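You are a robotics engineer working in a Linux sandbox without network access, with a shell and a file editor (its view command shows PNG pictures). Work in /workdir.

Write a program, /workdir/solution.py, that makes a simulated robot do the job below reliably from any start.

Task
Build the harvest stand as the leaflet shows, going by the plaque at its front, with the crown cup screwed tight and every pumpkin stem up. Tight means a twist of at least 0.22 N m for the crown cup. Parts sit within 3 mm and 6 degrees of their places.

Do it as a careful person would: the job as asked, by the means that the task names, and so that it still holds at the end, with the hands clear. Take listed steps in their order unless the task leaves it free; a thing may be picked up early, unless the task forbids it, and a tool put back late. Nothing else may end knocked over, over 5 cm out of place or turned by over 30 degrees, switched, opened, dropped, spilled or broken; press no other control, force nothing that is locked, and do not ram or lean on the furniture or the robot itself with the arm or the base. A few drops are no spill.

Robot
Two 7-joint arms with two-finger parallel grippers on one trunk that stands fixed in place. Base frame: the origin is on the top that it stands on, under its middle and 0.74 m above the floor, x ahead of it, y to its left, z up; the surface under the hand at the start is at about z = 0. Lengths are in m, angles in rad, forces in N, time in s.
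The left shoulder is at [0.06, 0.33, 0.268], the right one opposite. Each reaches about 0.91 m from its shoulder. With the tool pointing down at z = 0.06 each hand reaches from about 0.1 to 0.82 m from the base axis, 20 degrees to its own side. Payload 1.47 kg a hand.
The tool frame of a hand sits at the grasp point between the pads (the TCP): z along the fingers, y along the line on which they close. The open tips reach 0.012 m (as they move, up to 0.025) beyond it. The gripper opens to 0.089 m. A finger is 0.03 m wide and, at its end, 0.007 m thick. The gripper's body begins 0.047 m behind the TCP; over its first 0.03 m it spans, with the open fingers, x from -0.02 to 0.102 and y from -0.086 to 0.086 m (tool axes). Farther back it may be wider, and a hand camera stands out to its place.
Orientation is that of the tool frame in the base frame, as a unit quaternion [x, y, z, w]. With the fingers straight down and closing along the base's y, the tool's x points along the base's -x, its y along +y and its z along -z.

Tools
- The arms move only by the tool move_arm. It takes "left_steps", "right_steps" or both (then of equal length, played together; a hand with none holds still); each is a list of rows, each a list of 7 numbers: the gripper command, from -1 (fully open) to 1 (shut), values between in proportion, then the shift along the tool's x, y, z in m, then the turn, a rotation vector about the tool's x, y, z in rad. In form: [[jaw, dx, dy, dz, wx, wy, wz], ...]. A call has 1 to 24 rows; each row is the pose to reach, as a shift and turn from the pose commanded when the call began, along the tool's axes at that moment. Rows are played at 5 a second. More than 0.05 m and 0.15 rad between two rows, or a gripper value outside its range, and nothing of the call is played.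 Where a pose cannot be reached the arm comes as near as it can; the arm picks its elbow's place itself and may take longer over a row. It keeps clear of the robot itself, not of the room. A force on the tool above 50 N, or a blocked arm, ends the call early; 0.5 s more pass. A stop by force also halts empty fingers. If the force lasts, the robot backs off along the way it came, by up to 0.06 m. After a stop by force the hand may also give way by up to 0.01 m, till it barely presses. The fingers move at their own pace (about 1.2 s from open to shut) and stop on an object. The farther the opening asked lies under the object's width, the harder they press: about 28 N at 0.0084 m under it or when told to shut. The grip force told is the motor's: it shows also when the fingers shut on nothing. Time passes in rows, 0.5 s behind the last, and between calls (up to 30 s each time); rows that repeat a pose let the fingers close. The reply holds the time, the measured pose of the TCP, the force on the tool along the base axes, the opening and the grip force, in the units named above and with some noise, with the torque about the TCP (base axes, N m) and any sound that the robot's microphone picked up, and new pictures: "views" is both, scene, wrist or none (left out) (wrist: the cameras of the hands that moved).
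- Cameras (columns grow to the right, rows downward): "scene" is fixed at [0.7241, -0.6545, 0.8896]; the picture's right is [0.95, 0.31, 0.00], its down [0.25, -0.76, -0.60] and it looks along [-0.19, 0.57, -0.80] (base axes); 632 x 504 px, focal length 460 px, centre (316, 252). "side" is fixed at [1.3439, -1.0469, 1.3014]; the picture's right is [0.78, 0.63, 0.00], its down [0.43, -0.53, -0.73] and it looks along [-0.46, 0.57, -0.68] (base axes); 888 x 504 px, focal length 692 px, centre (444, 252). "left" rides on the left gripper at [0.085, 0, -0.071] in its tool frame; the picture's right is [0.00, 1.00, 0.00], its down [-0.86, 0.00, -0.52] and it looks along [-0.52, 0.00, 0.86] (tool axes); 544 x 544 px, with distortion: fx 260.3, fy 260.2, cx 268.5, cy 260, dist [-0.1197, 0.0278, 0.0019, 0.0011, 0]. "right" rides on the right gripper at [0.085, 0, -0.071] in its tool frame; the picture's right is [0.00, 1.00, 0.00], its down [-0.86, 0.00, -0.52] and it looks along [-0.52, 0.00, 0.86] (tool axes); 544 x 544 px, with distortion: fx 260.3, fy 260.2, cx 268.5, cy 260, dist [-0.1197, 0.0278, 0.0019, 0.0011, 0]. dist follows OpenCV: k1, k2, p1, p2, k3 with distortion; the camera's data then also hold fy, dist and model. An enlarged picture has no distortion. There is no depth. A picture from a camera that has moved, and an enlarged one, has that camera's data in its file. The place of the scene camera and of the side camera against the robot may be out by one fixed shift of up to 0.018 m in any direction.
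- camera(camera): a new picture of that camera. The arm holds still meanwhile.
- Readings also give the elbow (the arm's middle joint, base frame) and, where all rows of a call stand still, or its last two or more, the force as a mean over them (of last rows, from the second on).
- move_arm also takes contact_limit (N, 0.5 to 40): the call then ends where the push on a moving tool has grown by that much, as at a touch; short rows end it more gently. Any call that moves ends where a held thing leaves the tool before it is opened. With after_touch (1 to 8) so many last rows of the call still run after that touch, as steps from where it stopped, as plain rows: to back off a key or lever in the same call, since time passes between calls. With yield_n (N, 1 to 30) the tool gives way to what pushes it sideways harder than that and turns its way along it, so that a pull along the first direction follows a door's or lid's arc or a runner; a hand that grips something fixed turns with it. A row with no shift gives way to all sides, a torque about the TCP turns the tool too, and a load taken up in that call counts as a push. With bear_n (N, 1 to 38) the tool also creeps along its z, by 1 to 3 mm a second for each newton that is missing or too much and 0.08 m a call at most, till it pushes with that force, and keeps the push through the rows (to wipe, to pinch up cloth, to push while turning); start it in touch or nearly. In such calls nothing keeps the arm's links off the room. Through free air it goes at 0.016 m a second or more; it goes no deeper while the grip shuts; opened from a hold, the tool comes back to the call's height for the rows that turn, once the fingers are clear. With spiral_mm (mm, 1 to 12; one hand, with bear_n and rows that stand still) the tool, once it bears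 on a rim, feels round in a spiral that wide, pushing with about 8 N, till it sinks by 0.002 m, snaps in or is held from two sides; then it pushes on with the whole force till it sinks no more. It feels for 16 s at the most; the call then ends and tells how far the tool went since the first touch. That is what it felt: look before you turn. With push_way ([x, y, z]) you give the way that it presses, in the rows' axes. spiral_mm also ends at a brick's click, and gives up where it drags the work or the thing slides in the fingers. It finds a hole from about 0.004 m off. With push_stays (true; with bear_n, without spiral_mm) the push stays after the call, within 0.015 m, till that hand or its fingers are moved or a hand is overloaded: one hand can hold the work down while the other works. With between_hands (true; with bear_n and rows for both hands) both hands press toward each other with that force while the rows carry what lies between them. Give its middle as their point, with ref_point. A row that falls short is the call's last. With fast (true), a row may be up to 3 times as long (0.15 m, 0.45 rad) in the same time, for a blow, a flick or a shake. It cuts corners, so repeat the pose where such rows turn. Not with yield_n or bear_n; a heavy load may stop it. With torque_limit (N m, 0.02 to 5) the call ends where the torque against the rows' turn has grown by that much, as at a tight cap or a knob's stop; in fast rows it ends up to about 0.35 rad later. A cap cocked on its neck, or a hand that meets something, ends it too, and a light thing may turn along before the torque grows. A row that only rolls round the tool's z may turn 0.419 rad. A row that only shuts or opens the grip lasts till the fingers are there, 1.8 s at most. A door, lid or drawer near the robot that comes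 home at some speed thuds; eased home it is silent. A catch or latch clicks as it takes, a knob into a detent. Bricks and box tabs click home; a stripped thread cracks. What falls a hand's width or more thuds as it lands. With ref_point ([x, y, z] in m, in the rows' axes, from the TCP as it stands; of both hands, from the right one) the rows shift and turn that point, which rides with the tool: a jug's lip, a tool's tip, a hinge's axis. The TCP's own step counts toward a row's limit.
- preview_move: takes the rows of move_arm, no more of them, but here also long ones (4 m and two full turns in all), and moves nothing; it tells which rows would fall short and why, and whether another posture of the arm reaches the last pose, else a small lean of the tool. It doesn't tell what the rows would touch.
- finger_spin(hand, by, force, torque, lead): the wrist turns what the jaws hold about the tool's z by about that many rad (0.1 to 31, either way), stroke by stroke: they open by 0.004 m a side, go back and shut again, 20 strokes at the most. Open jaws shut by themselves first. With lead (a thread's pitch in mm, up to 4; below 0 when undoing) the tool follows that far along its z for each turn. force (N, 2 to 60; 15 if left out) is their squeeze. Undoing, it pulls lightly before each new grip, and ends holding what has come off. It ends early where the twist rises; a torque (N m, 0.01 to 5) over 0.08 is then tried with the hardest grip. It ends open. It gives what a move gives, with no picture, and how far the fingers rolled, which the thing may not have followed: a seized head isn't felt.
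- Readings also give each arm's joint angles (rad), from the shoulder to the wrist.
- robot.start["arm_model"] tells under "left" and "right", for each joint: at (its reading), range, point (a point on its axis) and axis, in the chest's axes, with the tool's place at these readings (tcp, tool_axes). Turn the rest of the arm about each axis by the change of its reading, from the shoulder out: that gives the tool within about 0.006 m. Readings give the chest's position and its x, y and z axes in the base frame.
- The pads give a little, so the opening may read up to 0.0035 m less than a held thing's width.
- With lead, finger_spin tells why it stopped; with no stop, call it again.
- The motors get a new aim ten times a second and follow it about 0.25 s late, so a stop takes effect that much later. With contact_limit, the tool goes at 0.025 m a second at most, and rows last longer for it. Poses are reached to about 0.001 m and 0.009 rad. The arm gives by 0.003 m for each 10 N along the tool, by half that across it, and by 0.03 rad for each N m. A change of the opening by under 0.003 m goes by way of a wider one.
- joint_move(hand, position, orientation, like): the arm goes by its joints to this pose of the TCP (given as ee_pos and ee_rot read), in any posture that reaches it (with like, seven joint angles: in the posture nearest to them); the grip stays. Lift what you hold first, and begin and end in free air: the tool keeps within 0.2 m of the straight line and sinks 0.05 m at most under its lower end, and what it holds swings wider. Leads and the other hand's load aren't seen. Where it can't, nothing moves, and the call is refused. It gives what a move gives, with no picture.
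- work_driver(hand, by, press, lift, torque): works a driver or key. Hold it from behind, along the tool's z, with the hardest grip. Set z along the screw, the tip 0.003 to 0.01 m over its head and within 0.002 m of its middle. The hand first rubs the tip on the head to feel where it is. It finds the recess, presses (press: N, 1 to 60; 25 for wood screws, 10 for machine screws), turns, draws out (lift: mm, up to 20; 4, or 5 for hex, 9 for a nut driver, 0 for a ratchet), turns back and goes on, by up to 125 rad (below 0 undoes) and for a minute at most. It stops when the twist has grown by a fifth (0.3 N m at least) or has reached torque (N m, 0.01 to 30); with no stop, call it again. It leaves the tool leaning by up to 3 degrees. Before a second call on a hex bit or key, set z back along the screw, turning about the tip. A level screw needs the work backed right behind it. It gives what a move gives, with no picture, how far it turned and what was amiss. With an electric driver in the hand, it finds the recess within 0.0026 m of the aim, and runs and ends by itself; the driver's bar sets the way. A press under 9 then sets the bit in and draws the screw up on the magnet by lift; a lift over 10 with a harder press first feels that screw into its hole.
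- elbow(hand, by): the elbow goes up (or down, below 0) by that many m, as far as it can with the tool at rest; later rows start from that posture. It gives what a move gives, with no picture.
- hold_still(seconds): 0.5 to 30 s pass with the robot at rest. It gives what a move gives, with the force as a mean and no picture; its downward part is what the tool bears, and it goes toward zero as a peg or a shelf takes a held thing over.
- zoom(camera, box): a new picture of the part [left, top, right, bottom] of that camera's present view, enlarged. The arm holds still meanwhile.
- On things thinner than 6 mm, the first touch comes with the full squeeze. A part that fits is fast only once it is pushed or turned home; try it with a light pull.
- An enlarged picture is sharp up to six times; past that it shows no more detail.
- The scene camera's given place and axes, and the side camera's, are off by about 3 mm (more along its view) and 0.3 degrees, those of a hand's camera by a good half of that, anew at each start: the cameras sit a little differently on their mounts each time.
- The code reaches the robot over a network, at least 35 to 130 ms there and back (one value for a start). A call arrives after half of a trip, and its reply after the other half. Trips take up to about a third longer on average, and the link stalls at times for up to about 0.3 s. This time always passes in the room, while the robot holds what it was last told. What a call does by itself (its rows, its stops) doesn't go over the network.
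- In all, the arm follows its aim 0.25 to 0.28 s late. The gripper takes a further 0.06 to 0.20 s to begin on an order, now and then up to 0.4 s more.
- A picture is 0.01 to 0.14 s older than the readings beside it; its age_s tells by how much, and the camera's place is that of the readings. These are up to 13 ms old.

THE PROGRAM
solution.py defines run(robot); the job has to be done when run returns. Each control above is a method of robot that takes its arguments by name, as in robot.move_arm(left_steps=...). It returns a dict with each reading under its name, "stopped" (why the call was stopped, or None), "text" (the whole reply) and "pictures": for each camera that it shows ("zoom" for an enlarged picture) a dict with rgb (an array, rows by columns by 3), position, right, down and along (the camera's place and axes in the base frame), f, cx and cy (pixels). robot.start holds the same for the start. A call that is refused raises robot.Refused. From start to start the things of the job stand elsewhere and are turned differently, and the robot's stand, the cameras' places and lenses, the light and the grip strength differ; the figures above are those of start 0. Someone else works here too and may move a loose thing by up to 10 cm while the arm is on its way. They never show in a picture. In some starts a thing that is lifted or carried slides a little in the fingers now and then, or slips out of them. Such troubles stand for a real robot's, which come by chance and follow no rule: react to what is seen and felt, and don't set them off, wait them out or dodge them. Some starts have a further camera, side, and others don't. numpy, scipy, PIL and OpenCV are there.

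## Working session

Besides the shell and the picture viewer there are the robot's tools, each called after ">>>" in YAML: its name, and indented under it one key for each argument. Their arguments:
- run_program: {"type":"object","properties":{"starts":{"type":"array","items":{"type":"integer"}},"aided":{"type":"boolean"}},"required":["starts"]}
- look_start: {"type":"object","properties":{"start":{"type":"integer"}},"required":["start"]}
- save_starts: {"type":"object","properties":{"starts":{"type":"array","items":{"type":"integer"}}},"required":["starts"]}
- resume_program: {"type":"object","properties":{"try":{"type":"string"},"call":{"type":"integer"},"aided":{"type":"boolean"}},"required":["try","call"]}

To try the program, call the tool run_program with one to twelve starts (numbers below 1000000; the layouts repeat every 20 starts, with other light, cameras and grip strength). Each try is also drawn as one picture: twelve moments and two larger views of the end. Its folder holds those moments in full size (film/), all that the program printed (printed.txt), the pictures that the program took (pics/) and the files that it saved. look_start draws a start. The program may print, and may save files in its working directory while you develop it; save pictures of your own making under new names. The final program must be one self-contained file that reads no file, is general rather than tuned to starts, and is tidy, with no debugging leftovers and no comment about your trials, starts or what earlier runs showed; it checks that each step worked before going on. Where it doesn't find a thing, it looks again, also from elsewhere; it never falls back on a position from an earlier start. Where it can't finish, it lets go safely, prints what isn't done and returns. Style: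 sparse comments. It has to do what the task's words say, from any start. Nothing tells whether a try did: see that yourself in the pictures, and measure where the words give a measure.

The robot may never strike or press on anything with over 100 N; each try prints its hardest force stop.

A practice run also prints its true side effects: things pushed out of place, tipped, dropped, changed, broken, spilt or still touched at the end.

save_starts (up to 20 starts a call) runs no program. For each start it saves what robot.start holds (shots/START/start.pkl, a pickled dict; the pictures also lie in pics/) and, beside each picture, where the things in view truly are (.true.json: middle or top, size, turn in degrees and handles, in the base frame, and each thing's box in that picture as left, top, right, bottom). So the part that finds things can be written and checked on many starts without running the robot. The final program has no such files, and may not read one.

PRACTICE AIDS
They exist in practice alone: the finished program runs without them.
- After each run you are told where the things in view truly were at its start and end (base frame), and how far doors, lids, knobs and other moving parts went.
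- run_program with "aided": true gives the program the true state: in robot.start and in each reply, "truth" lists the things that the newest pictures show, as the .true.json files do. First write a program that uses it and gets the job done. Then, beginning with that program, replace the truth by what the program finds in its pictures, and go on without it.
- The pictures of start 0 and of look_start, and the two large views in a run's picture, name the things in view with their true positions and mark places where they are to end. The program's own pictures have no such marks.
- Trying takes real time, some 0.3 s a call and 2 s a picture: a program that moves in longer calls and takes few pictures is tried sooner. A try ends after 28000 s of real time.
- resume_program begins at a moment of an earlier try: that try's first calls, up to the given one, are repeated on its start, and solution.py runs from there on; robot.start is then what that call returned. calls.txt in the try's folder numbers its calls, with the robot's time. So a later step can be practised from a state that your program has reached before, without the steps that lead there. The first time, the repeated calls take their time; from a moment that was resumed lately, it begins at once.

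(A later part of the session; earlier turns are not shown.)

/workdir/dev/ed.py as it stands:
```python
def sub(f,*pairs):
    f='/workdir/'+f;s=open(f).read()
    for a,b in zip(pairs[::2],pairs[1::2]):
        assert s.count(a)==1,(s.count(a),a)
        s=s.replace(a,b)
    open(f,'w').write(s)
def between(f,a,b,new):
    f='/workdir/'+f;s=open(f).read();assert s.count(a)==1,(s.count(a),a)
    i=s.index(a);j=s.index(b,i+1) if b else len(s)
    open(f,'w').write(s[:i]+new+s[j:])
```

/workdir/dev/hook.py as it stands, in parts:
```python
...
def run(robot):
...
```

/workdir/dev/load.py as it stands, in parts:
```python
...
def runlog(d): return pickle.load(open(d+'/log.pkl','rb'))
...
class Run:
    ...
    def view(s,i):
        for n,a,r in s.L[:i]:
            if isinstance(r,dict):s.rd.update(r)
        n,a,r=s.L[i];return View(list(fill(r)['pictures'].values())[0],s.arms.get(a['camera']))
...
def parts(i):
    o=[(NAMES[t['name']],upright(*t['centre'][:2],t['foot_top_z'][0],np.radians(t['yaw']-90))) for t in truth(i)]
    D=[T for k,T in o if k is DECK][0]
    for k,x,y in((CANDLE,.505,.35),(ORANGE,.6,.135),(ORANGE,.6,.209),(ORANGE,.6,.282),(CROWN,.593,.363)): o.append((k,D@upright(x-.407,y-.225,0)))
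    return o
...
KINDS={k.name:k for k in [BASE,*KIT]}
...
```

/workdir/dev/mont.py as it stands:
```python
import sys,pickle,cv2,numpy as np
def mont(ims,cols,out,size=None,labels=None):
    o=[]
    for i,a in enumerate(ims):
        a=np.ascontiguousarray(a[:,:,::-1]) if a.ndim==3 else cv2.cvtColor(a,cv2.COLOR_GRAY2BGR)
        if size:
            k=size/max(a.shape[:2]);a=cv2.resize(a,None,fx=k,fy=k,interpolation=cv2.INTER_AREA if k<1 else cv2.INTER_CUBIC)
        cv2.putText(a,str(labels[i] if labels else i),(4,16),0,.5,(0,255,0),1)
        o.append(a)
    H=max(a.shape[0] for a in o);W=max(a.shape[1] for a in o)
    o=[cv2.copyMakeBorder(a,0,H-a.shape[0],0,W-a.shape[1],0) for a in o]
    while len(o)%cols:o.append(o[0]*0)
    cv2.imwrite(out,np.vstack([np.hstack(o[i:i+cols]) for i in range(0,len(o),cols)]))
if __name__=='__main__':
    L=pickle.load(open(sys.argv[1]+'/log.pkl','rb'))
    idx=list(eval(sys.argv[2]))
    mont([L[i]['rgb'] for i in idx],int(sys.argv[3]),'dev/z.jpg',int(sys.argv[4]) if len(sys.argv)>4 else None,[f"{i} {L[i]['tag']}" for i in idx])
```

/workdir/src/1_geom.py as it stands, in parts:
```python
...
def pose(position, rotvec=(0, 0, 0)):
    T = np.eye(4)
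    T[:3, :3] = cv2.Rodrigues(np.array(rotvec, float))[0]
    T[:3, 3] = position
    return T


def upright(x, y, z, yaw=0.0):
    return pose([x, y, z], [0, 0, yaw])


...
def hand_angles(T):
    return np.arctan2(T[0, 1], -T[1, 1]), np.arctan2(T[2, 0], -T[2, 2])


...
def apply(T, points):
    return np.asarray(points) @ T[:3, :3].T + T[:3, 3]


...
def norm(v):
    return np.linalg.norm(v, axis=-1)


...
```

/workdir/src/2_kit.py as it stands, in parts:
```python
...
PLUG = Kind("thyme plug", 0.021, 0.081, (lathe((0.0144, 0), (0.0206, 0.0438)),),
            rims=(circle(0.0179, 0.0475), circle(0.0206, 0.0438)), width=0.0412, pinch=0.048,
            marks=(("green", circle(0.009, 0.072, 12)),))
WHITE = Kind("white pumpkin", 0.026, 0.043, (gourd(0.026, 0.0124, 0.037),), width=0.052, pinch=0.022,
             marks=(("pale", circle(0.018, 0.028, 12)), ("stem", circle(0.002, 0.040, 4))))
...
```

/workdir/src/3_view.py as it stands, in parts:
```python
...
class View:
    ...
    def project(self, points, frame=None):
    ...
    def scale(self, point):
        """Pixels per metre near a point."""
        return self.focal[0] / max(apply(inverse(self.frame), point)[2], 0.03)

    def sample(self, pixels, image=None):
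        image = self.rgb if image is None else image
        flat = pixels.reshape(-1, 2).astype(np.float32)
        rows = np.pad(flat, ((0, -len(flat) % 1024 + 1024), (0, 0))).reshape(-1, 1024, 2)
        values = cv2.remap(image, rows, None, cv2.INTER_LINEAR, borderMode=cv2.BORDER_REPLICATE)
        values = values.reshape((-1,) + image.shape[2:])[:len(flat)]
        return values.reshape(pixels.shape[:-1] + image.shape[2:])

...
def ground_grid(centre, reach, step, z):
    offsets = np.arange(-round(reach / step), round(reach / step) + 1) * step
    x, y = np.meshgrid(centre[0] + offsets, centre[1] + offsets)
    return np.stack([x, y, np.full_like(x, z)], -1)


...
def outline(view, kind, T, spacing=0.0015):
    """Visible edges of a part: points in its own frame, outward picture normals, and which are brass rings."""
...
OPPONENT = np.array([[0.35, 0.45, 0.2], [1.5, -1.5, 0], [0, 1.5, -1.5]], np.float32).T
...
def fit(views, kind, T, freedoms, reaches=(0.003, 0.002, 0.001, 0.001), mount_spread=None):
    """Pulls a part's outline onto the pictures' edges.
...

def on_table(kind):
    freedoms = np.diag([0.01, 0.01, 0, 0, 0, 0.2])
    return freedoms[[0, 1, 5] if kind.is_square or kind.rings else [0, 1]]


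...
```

```bash
cd /workdir/dev && cat > a.py <<'E'
from load import *
for s in (0,3):
  L=runlog(f'../runs/009_start{s}')
  for i,(n,a,r) in enumerate(L):
    if i>200 and isinstance(r,dict) and 'left_elbow' in r and ('left_steps' in a or a.get('hand')=='left'):
        T=pose(r['left_ee_pos'],Rotation.from_quat(r['left_ee_rot']).as_rotvec())
        print(i,n[:4],len(a.get('left_steps',[])),np.round(r['left_ee_pos'],2),np.round(hand_angles(T),2),np.round(r['left_joint angles'],2),np.round(r['left_elbow'],2))
h=pickle.load(open('../runs/009_start0/state.pkl','rb'))['clutter']
im=cv2.applyColorMap((h/0.3*255).astype(np.uint8),cv2.COLORMAP_JET)[::-1,::-1,::-1]
mont([cv2.imread(sorted(glob.glob('../runs/009_start0/film/*'))[-1])[:,:,::-1],im],2,'z.jpg',600)
E
python3 a.py
```

```text
247 move 16 [0.39 0.44 0.24] [-1.11  0.54] [ 0.28 -0.61 -0.83  2.46  0.13  1.11 -1.61] [-0.06  0.41  0.53]
248 move 8 [0.35 0.39 0.21] [-1.58  0.7 ] [ 0.5  -0.6  -1.03  2.49  0.15  1.28 -2.01] [-0.04  0.44  0.53]
249 join 0 [0.35 0.39 0.21] [-1.57  0.7 ] [-0.17 -0.32 -0.44  2.47  0.45  1.39 -2.31] [0.01 0.35 0.56]
250 join 0 [0.35 0.39 0.21] [-1.57  0.7 ] [-0.6  -0.28 -0.03  2.46  0.54  1.45 -2.4 ] [0.03 0.31 0.56]
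252 move 5 [0.35 0.39 0.15] [-1.58  0.7 ] [-0.58 -0.17 -0.04  2.54  0.57  1.28 -2.5 ] [0.06 0.34 0.57]
254 move 5 [0.35 0.39 0.1 ] [-1.57  0.7 ] [-0.56 -0.08 -0.04  2.58  0.62  1.16 -2.58] [0.08 0.35 0.56]
255 move 2 [0.35 0.39 0.1 ] [-1.57  0.7 ] [-0.56 -0.08 -0.04  2.58  0.62  1.16 -2.58] [0.08 0.35 0.56]
256 move 4 [0.35 0.39 0.13] [-1.57  0.7 ] [-0.56 -0.13 -0.04  2.57  0.6   1.21 -2.54] [0.07 0.34 0.56]
258 move 23 [ 0.47 -0.04  0.34] [-0.    0.69] [-0.81 -0.94  1.3   2.    0.68  0.86  0.34] [-0.06  0.13  0.45]
261 move 4 [ 0.47 -0.05  0.31] [0.   0.69] [-0.81 -0.96  1.35  2.05  0.71  0.8   0.36] [-0.06  0.12  0.44]
262 move 3 [ 0.47 -0.05  0.29] [-0.   0.7] [-0.81 -0.96  1.39  2.08  0.73  0.75  0.35] [-0.06  0.12  0.44]
264 move 2 [ 0.47 -0.05  0.29] [0.01 0.69] [-0.82 -0.97  1.4   2.08  0.73  0.76  0.36] [-0.06  0.12  0.44]
265 move 2 [ 0.47 -0.05  0.29] [-0.    0.69] [-0.81 -0.96  1.39  2.08  0.73  0.75  0.35] [-0.06  0.13  0.45]
266 move 2 [ 0.47 -0.05  0.29] [-0.    0.69] [-0.81 -0.96  1.39  2.09  0.73  0.75  0.35] [-0.06  0.12  0.45]
267 move 2 [ 0.47 -0.05  0.29] [0.  0.7] [-0.82 -0.96  1.39  2.08  0.73  0.76  0.36] [-0.06  0.12  0.44]
268 move 13 [ 0.47 -0.04  0.23] [0.   0.69] [-0.84 -0.99  1.52  2.16  0.82  0.63  0.35] [-0.07  0.12  0.43]
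258 move 16 [0.4  0.43 0.24] [-1.11  0.55] [ 0.69 -0.96 -1.08  2.45 -0.31  1.12 -1.2 ] [-0.09  0.51  0.46]
259 move 8 [0.36 0.38 0.21] [-1.59  0.7 ] [ 0.85 -1.08 -1.23  2.49 -0.3   1.29 -1.54] [-0.07  0.55  0.42]
260 join 0 [0.36 0.38 0.21] [-1.58  0.69] [ 0.09 -0.36 -0.63  2.48  0.4   1.33 -2.23] [-0.    0.36  0.56]
261 join 0 [0.36 0.38 0.21] [-1.58  0.7 ] [-0.55 -0.29 -0.04  2.47  0.56  1.42 -2.39] [0.03 0.32 0.57]
263 move 4 [0.36 0.38 0.15] [-1.59  0.69] [-0.53 -0.17 -0.04  2.54  0.59  1.26 -2.47] [0.06 0.33 0.56]
265 move 5 [0.35 0.37 0.11] [-1.58  0.7 ] [-0.52 -0.08 -0.04  2.58  0.64  1.15 -2.56] [0.09 0.35 0.56]
266 move 2 [0.35 0.37 0.11] [-1.58  0.7 ] [-0.52 -0.08 -0.04  2.58  0.64  1.15 -2.56] [0.09 0.35 0.56]
267 move 4 [0.35 0.37 0.13] [-1.58  0.7 ] [-0.52 -0.13 -0.04  2.57  0.62  1.2  -2.52] [0.07 0.34 0.56]
269 move 22 [ 0.5  -0.04  0.34] [-0.02  0.69] [-0.91 -0.86  1.37  1.94  0.64  0.8   0.33] [-0.03  0.13  0.47]
272 move 4 [ 0.5  -0.05  0.31] [-0.01  0.7 ] [-0.91 -0.89  1.43  2.    0.67  0.74  0.34] [-0.04  0.12  0.46]
273 move 3 [ 0.5  -0.05  0.29] [-0.02  0.7 ] [-0.92 -0.89  1.47  2.02  0.69  0.69  0.33] [-0.04  0.12  0.46]
275 move 2 [ 0.5  -0.05  0.29] [-0.02  0.7 ] [-0.91 -0.89  1.46  2.03  0.69  0.69  0.33] [-0.04  0.12  0.46]
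276 move 2 [ 0.5  -0.05  0.29] [-0.02  0.7 ] [-0.92 -0.89  1.46  2.03  0.69  0.69  0.33] [-0.04  0.12  0.46]
277 move 2 [ 0.5  -0.05  0.29] [-0.02  0.7 ] [-0.92 -0.89  1.46  2.03  0.69  0.69  0.33] [-0.04  0.12  0.46]
278 move 13 [ 0.5  -0.05  0.12] [-0.01  0.69] [-1.1  -0.96  1.9   2.15  0.93  0.32  0.3 ] [-0.01  0.08  0.42]
279 move 2 [ 0.5  -0.05  0.12] [-0.01  0.69] [-1.1  -0.96  1.9   2.15  0.93  0.32  0.3 ] [-0.01  0.08  0.42]
280 move 5 [ 0.5  -0.05  0.2 ] [-0.01  0.69] [-0.99 -0.92  1.69  2.13  0.81  0.48  0.33] [-0.03  0.1   0.44]
282 move 21 [0.41 0.23 0.14] [-1.58  0.5 ] [-0.42 -0.21  0.44  2.57  0.77  0.93 -2.1 ] [0.05 0.3  0.56]
283 join 0 [0.41 0.23 0.13] [-1.58  0.5 ] [ 0.01 -0.19  0.02  2.58  0.69  0.87 -2.03] [0.06 0.33 0.57]
285 move 4 [0.41 0.23 0.07] [-1.58  0.5 ] [ 0.04 -0.03  0.02  2.62  0.83  0.72 -2.2 ] [0.1  0.33 0.56]
287 move 5 [0.41 0.23 0.05] [-1.58  0.5 ] [ 0.04  0.06  0.03  2.61  0.91  0.65 -2.29] [0.13 0.32 0.56]
288 move 2 [0.41 0.23 0.05] [-1.58  0.5 ] [ 0.04  0.06  0.03  2.61  0.91  0.64 -2.29] [0.13 0.33 0.56]
289 move 4 [0.41 0.23 0.07] [-1.58  0.5 ] [ 0.04 -0.    0.02  2.61  0.84  0.7  -2.22] [0.11 0.33 0.56]
291 move 20 [ 0.5  -0.05  0.28] [-0.02  0.51] [-0.29  0.24  1.2   1.9  -0.78  0.94  1.25] [0.16 0.31 0.55]
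294 move 4 [ 0.5  -0.05  0.25] [-0.02  0.51] [-0.24  0.29  1.15  1.93 -0.85  0.91  1.32] [0.17 0.31 0.54]
295 move 3 [ 0.5  -0.05  0.23] [-0.02  0.51] [-0.21  0.31  1.12  1.96 -0.89  0.87  1.36] [0.18 0.31 0.54]
297 move 2 [ 0.5  -0.05  0.23] [-0.01  0.51] [-0.22  0.3   1.12  1.96 -0.88  0.86  1.35] [0.18 0.31 0.54]
298 move 2 [ 0.5  -0.05  0.23] [-0.01  0.51] [-0.21  0.31  1.12  1.95 -0.89  0.88  1.35] [0.18 0.31 0.54]
299 move 2 [ 0.5  -0.05  0.23] [-0.02  0.51] [-0.22  0.3   1.12  1.96 -0.89  0.87  1.36] [0.18 0.31 0.54]
300 move 8 [ 0.5  -0.05  0.23] [-0.02  0.51] [-0.2   0.31  1.1   1.96 -0.9   0.87  1.37] [0.18 0.31 0.54]
```

View /workdir/dev/z.jpg

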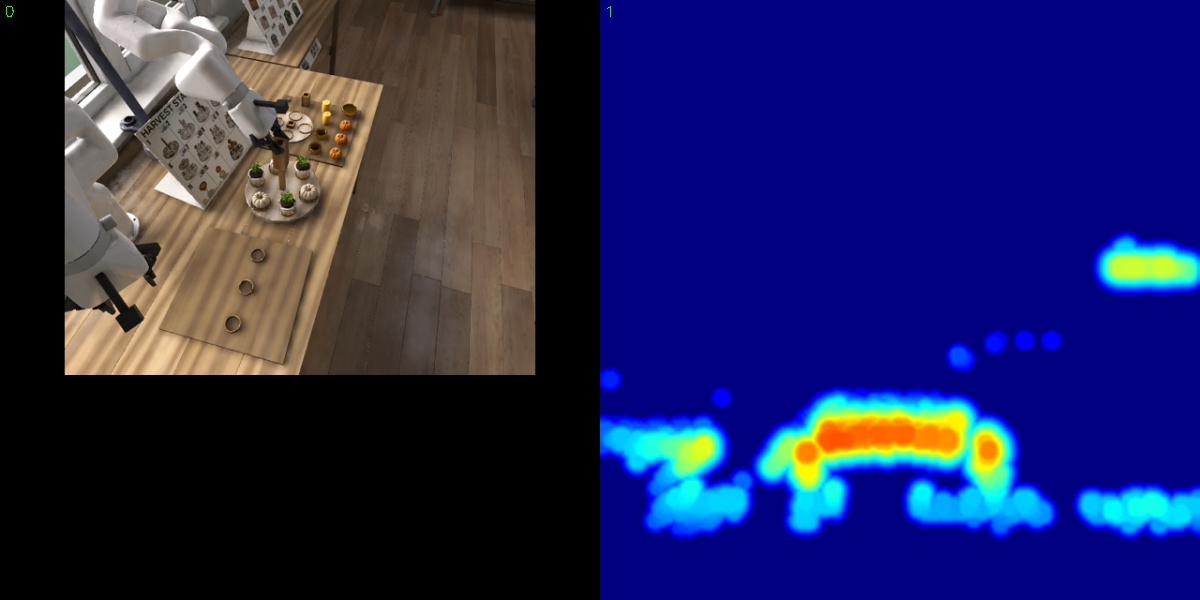

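```bash
cd /workdir/dev && python3 - <<'E'
from ed import *
sub('src/3_view.py','def on_table(kind):','''def sweep(view, kind, poses, shifts, grain=0.0005):
    """Of all the poses at all the shifts, the one whose outline lies best on the picture's edges, and how well."""
    width = max(grain * view.scale(poses[0][:3, 3]), 1.0)
    soft = cv2.GaussianBlur(view.rgb, (0, 0), 0.7 * width) @ OPPONENT

    def contrast(pixels, way):
        a, b = view.sample(pixels + width * way, soft), view.sample(pixels - width * way, soft)
        return norm(a - b) / (a[..., 0] + b[..., 0] + 60)

    best = (poses[0], 0.0)
    for T in poses:
        points, normals, _ = outline(view, kind, T, 0.002)
        if len(points) > 10:
            pixels = view.project(apply(T, points) + shifts[:, None])
            across = np.maximum(contrast(pixels, normals) - contrast(pixels, normals[:, ::-1] * [1, -1]), 0)
            scores = np.mean(across / (across + 0.02), 1)
            if scores.max() > best[1]:
                best = (pose(shifts[scores.argmax()]) @ T, float(scores.max()))
    return best


def on_table(kind):''')
E
cat > a.py <<'E'
from load import *
import re
for run in('009_start0','009_start2','009_start3'):
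    R=Run(run);kind=None;P=parts(int(run[9:]))
    for l in open(f'../runs/{run}/printed.txt'):
        m=re.match(r'\d+ (\w+ \w+) (left|right) [\d.]+ tilt',l)
        if m:kind=KINDS[m[1]]
        m=re.match(r'(\d+)   pick \[(.*?)\]',l)
        if m and kind in(PLUG,WHITE):
            p=np.array(eval(m[2]))/1e3;T=min((T for k,T in P if k is kind),key=lambda T:norm(T[:3,3]-p));o=[]
            for i in(-2,0):
                v=R.view(int(m[1])+i);t=time.time()
                S,sc=sweep(v,kind,[upright(*p)],ground_grid([0,0],.007,.0007,0).reshape(-1,3));t=time.time()-t
                F,mt=fit([v],kind,S,on_table(kind),(.001,.001) if kind is PLUG else (.003,.002,.002))
                o+=[(S-T)[:2,3]*1e3,round(sc,2),(F-T)[:2,3]*1e3,round(mt,2)]
            print(kind.name,m[1],*o,round(t,2))
E
python3 a.py
```

```text
thyme plug 125 [5.66 4.72] 0.57 [5.27 4.49] 0.53 [-0.64 -1.58] 0.63 [-0.32 -1.24] 0.75 0.01
thyme plug 143 [ 0.42 -1.28] 0.6 [ 0.29 -1.35] 0.65 [-0.28 -0.58] 0.69 [-0.35 -0.87] 0.78 0.01
thyme plug 160 [-0.21 -0.75] 0.68 [-0.28 -0.71] 0.73 [-0.21 -0.75] 0.73 [-0.37 -0.71] 0.77 0.01
white pumpkin 179 [-0.33 -0.47] 0.61 [-0.31 -0.4 ] 0.84 [ 0.37 -1.17] 0.59 [-0.29 -0.3 ] 0.77 0.01
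white pumpkin 202 [-0.14  0.36] 0.66 [-0.12  0.31] 0.8 [-0.14  0.36] 0.56 [-0.13  0.31] 0.76 0.01
white pumpkin 226 [ 0.01 -0.06] 0.63 [ 0.11 -0.12] 0.83 [ 0.01 -0.06] 0.56 [-0.03 -0.12] 0.81 0.01
thyme plug 125 [-0.89 -0.63] 0.62 [-0.95 -0.47] 0.75 [-0.89  0.07] 0.64 [-0.64 -0.04] 0.76 0.01
thyme plug 143 [-0.91 -0.19] 0.64 [-0.58 -0.48] 0.79 [-0.91 -0.19] 0.68 [-0.29 -0.73] 0.8 0.01
thyme plug 161 [-0.27 -0.6 ] 0.65 [-0.45 -0.5 ] 0.7 [-0.97 -0.6 ] 0.73 [-0.5  -0.58] 0.77 0.01
white pumpkin 178 [-0.29  0.4 ] 0.61 [-0.24  0.29] 0.75 [-0.99 -0.3 ] 0.53 [-0.41  0.37] 0.76 0.01
white pumpkin 197 [0.66 0.68] 0.63 [0.54 0.65] 0.82 [0.66 0.68] 0.55 [0.74 0.63] 0.75 0.01
white pumpkin 220 [-0.01 -0.25] 0.58 [ 0.   -0.29] 0.82 [-0.71 -0.25] 0.57 [-0.08 -0.31] 0.76 0.01
thyme plug 140 [-0.49 -0.94] 0.59 [-0.52 -0.84] 0.75 [-1.19 -0.94] 0.64 [-0.59 -0.67] 0.75 0.01
thyme plug 157 [ 0.81 -0.86] 0.61 [ 0.77 -0.7 ] 0.59 [-0.59 -0.16] 0.68 [-0.15 -0.44] 0.81 0.01
thyme plug 181 [ 0.36 -0.48] 0.63 [-0.1  -0.35] 0.61 [-1.74 -0.48] 0.69 [-1.27 -0.52] 0.8 0.01
white pumpkin 204 [-0.1   0.42] 0.68 [-0.14  0.44] 0.83 [-0.1   0.42] 0.66 [0.05 0.45] 0.8 0.01
white pumpkin 222 [0.03 0.29] 0.66 [-0.12  0.24] 0.81 [0.03 0.29] 0.61 [0.15 0.26] 0.76 0.01
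white pumpkin 243 [0.53 0.42] 0.66 [0.4  0.47] 0.83 [0.53 0.42] 0.55 [0.64 0.26] 0.73 0.01
```

```bash
cd /workdir && ls . src dev runs && wc -l src/* && cat src/1_geom.py src/2_kit.py
```

```text
.:
dev
pics
runs
shots
solution.py
src
start0

dev:
M.pkl
a.py
b.py
ba.py
det.py
ed.py
fake.py
hook.py
job0.py
job1.py
job2.py
lib0.py
load.py
m.py
m_left0.jpg
m_left1.jpg
m_right0.jpg
m_right1.jpg
m_scene0.jpg
m_scene1.jpg
mk.sh
mont.py
rect.py
t.py
z.jpg
z.png

runs:
002_start19
003_start19
004_start11
005_start11
006_start0
006_start1
006_start17
007_start0
008_start0
008_start1
008_start17
009_start0
009_start2
009_start3
010_start3

src:
1_geom.py
2_kit.py
3_view.py
4_arm.py
5_plan.py
6_job.py
   97 src/1_geom.py
   74 src/2_kit.py
  348 src/3_view.py
  167 src/4_arm.py
   74 src/5_plan.py
  315 src/6_job.py
 1075 total
"""Builds the harvest stand of the leaflet, working from the hand cameras."""
from copy import copy
from dataclasses import dataclass
from functools import cached_property
from itertools import product

import cv2
import numpy as np
from scipy.ndimage import gaussian_filter1d, grey_dilation, maximum_filter1d
from scipy.optimize import least_squares
from scipy.spatial.transform import Rotation

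PI = np.pi
UP = np.array([0.0, 0.0, 1.0])


# ---------------------------------------------------------------- geometry

def pose(position, rotvec=(0, 0, 0)):
    T = np.eye(4)
    T[:3, :3] = cv2.Rodrigues(np.array(rotvec, float))[0]
    T[:3, 3] = position
    return T


def upright(x, y, z, yaw=0.0):
    return pose([x, y, z], [0, 0, yaw])


def hand_pose(position, yaw, tilt=0.0):
    """Fingers down, camera towards yaw; a positive tilt leans the wrist away from the camera."""
    return pose(position, [0, 0, yaw]) @ np.diag([1.0, -1, -1, 1]) @ pose([0, 0, 0], [0, tilt, 0])


def hand_angles(T):
    return np.arctan2(T[0, 1], -T[1, 1]), np.arctan2(T[2, 0], -T[2, 2])


def raised(T, dz):
    return pose([0, 0, dz]) @ T


def apply(T, points):
    return np.asarray(points) @ T[:3, :3].T + T[:3, 3]


def inverse(T):
    return np.linalg.inv(T)


def yaw_of(T):
    return np.arctan2(T[1, 0], T[0, 0])


def turn_of(T):
    return Rotation.from_matrix(T[:3, :3]).as_rotvec()


def wrap(angle, period=2 * PI):
    return (angle + period / 2) % period - period / 2


def heading(angle):
    return np.stack([np.cos(angle), np.sin(angle), 0 * angle], -1)


def norm(v):
    return np.linalg.norm(v, axis=-1)


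def unit(v):
    return v / np.maximum(norm(v), 1e-12)[..., None]


def circle(r, z, n=48):
    return r * heading(np.arange(n) * 2 * PI / n) + z * UP


def square(half, z):
    return np.array([[half, half, z], [-half, half, z], [-half, -half, z], [half, -half, z]])


def lathe(*profile):
    return np.vstack([circle(r, z) for r, z in profile])


def prism(half, z0, z1):
    return np.vstack([square(half, z0), square(half, z1)])


def between(A, B, n):
    """n poses leading from A (left out) to B."""
    turn = turn_of(inverse(A) @ B)
    return [pose(s * (B[:3, 3] - A[:3, 3])) @ A @ pose([0, 0, 0], s * turn)
            for s in np.arange(1, n + 1) / n]


# ---------------------------------------------------------------- the kit

MAT_TOP = 0.008
BASE_TOP = 0.024
POST_TOP, STUD_TOP = 0.1911, 0.206
BORE = 0.0089
RING_HEIGHT, RING_WALL = 0.0056, 0.0026
LEANS = (0.0, -0.13, -0.26, 0.17, 0.33, 0.48)


@dataclass(frozen=True, eq=False)
class Kind:
    """A part's shape, in a frame at the middle of its foot."""
    name: str
    radius: float
    height: float
    solids: tuple          # convex pieces, as vertices
    rims: tuple = ()       # closed edges that show from above
    rings: tuple = ()      # brass rings: bearing, distance, mean radius
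    marks: tuple = ()      # colours and points that have them, the main colour first
    floor: float = 0.0     # height at which other parts stand on or in it
    width: float = 0.0     # between the pads
    pinch: float = 0.0     # height at which the pads hold it
    tilts: tuple = LEANS   # leans of the hand that suit it
    is_square: bool = False


def gourd(radius, bulge, height):
    angles = np.linspace(-PI / 2, PI / 2, 13)
    return lathe(*zip(radius - bulge + bulge * np.cos(angles), height / 2 * (1 + np.sin(angles))))


def spacer(name, width, height, pinch, tilts):
    return Kind(name, 0.707 * width, height, (prism(width / 2, 0, height),),
                rims=(square(width / 2, height), square(BORE, height)),
                marks=(("wood", circle(width / 4 + 0.006, height, 12)), ("hole", circle(0.005, height, 8))),
                width=width, pinch=pinch, tilts=tilts, is_square=True)


BASE = Kind("stand base", 0.119, BASE_TOP,
            (prism(0.00775, BASE_TOP, POST_TOP), lathe((0.00375, POST_TOP), (0.00375, 0.2052), (0.003, STUD_TOP))),
            rims=(circle(0.003, STUD_TOP),), floor=BASE_TOP,
            rings=tuple((k * PI / 3, 0.085, 0.02195 if k % 2 else 0.02895) for k in range(6)))
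POT = Kind("thumb pot", 0.026, 0.046,
           (lathe((0.0175, 0), (0.025, 0.0385)), lathe((0.026, 0.0385), (0.026, 0.045), (0.025, 0.046))),
           rims=(circle(0.0225, 0.046),), floor=0.005, width=0.052, pinch=0.040,
           marks=(("pale", circle(0.024, 0.045, 12)), ("grey", circle(0.007, 0.042, 8)),
                  ("grey", circle(0.002, 0.042, 4))))
PLUG = Kind("thyme plug", 0.021, 0.081, (lathe((0.0144, 0), (0.0206, 0.0438)),),
            rims=(circle(0.0179, 0.0475), circle(0.0206, 0.0438)), width=0.0412, pinch=0.048,
            marks=(("green", circle(0.009, 0.072, 12)),))
WHITE = Kind("white pumpkin", 0.026, 0.043, (gourd(0.026, 0.0124, 0.037),), width=0.052, pinch=0.022,
             marks=(("pale", circle(0.018, 0.028, 12)), ("stem", circle(0.002, 0.040, 4))))
LONG = spacer("long spacer", 0.036, 0.095, 0.081, (0.7,))
DECK = Kind("round deck", 0.082, 0.012, (prism(0.014, 0.006, 0.024),),
            rims=(square(0.014, 0.024), square(BORE, 0.024)), floor=0.006,
            rings=tuple((k * PI / 2, 0.055, 0.025) for k in range(4)),
            width=0.028, pinch=0.0225, tilts=(0.5,), is_square=True)
CUP = Kind("candle cup", 0.0225, 0.022, (lathe((0.020, 0), (0.0223, 0.0036), (0.0223, 0.0205), (0.0213, 0.022)),),
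           rims=(circle(0.0167, 0.022), circle(0.0213, 0.022)), floor=0.004, width=0.045, pinch=0.020,
           marks=(("yellow", circle(0.0195, 0.021, 16)),))
CANDLE = Kind("candle", 0.015, 0.046, (lathe((0.0135, 0), (0.015, 0.0015), (0.015, 0.044), (0.0135, 0.046)),),
              rims=(circle(0.0135, 0.046),), width=0.030, pinch=0.036,
              marks=(("wax", np.vstack([circle(0.011, 0.044, 8), circle(0.011, 0.015, 8)])),))
ORANGE = Kind("orange pumpkin", 0.022, 0.040, (gourd(0.0218, 0.0098, 0.0307),), width=0.0436, pinch=0.021,
              marks=(("orange", circle(0.016, 0.020, 16)),))
SHORT = spacer("short spacer", 0.028, 0.050, 0.044, (0.0, 0.25))
CROWN = Kind("crown cup", 0.0275, 0.031,
             (lathe((0.0133, 0), (0.0133, 0.015)), lathe((0.022, 0.015), (0.0271, 0.0205), (0.0271, 0.030))),
             rims=(circle(0.0243, 0.031),), floor=0.019, width=0.055, pinch=0.026, tilts=(0.0,),
             marks=(("yellow", np.vstack([circle(0.025, 0.029, 16), circle(0.01, 0.029, 4)])),))
KIT = {DECK: 1, POT: 3, PLUG: 3, WHITE: 3, ORANGE: 3, CANDLE: 2, CROWN: 1, CUP: 2, LONG: 1, SHORT: 1}
```

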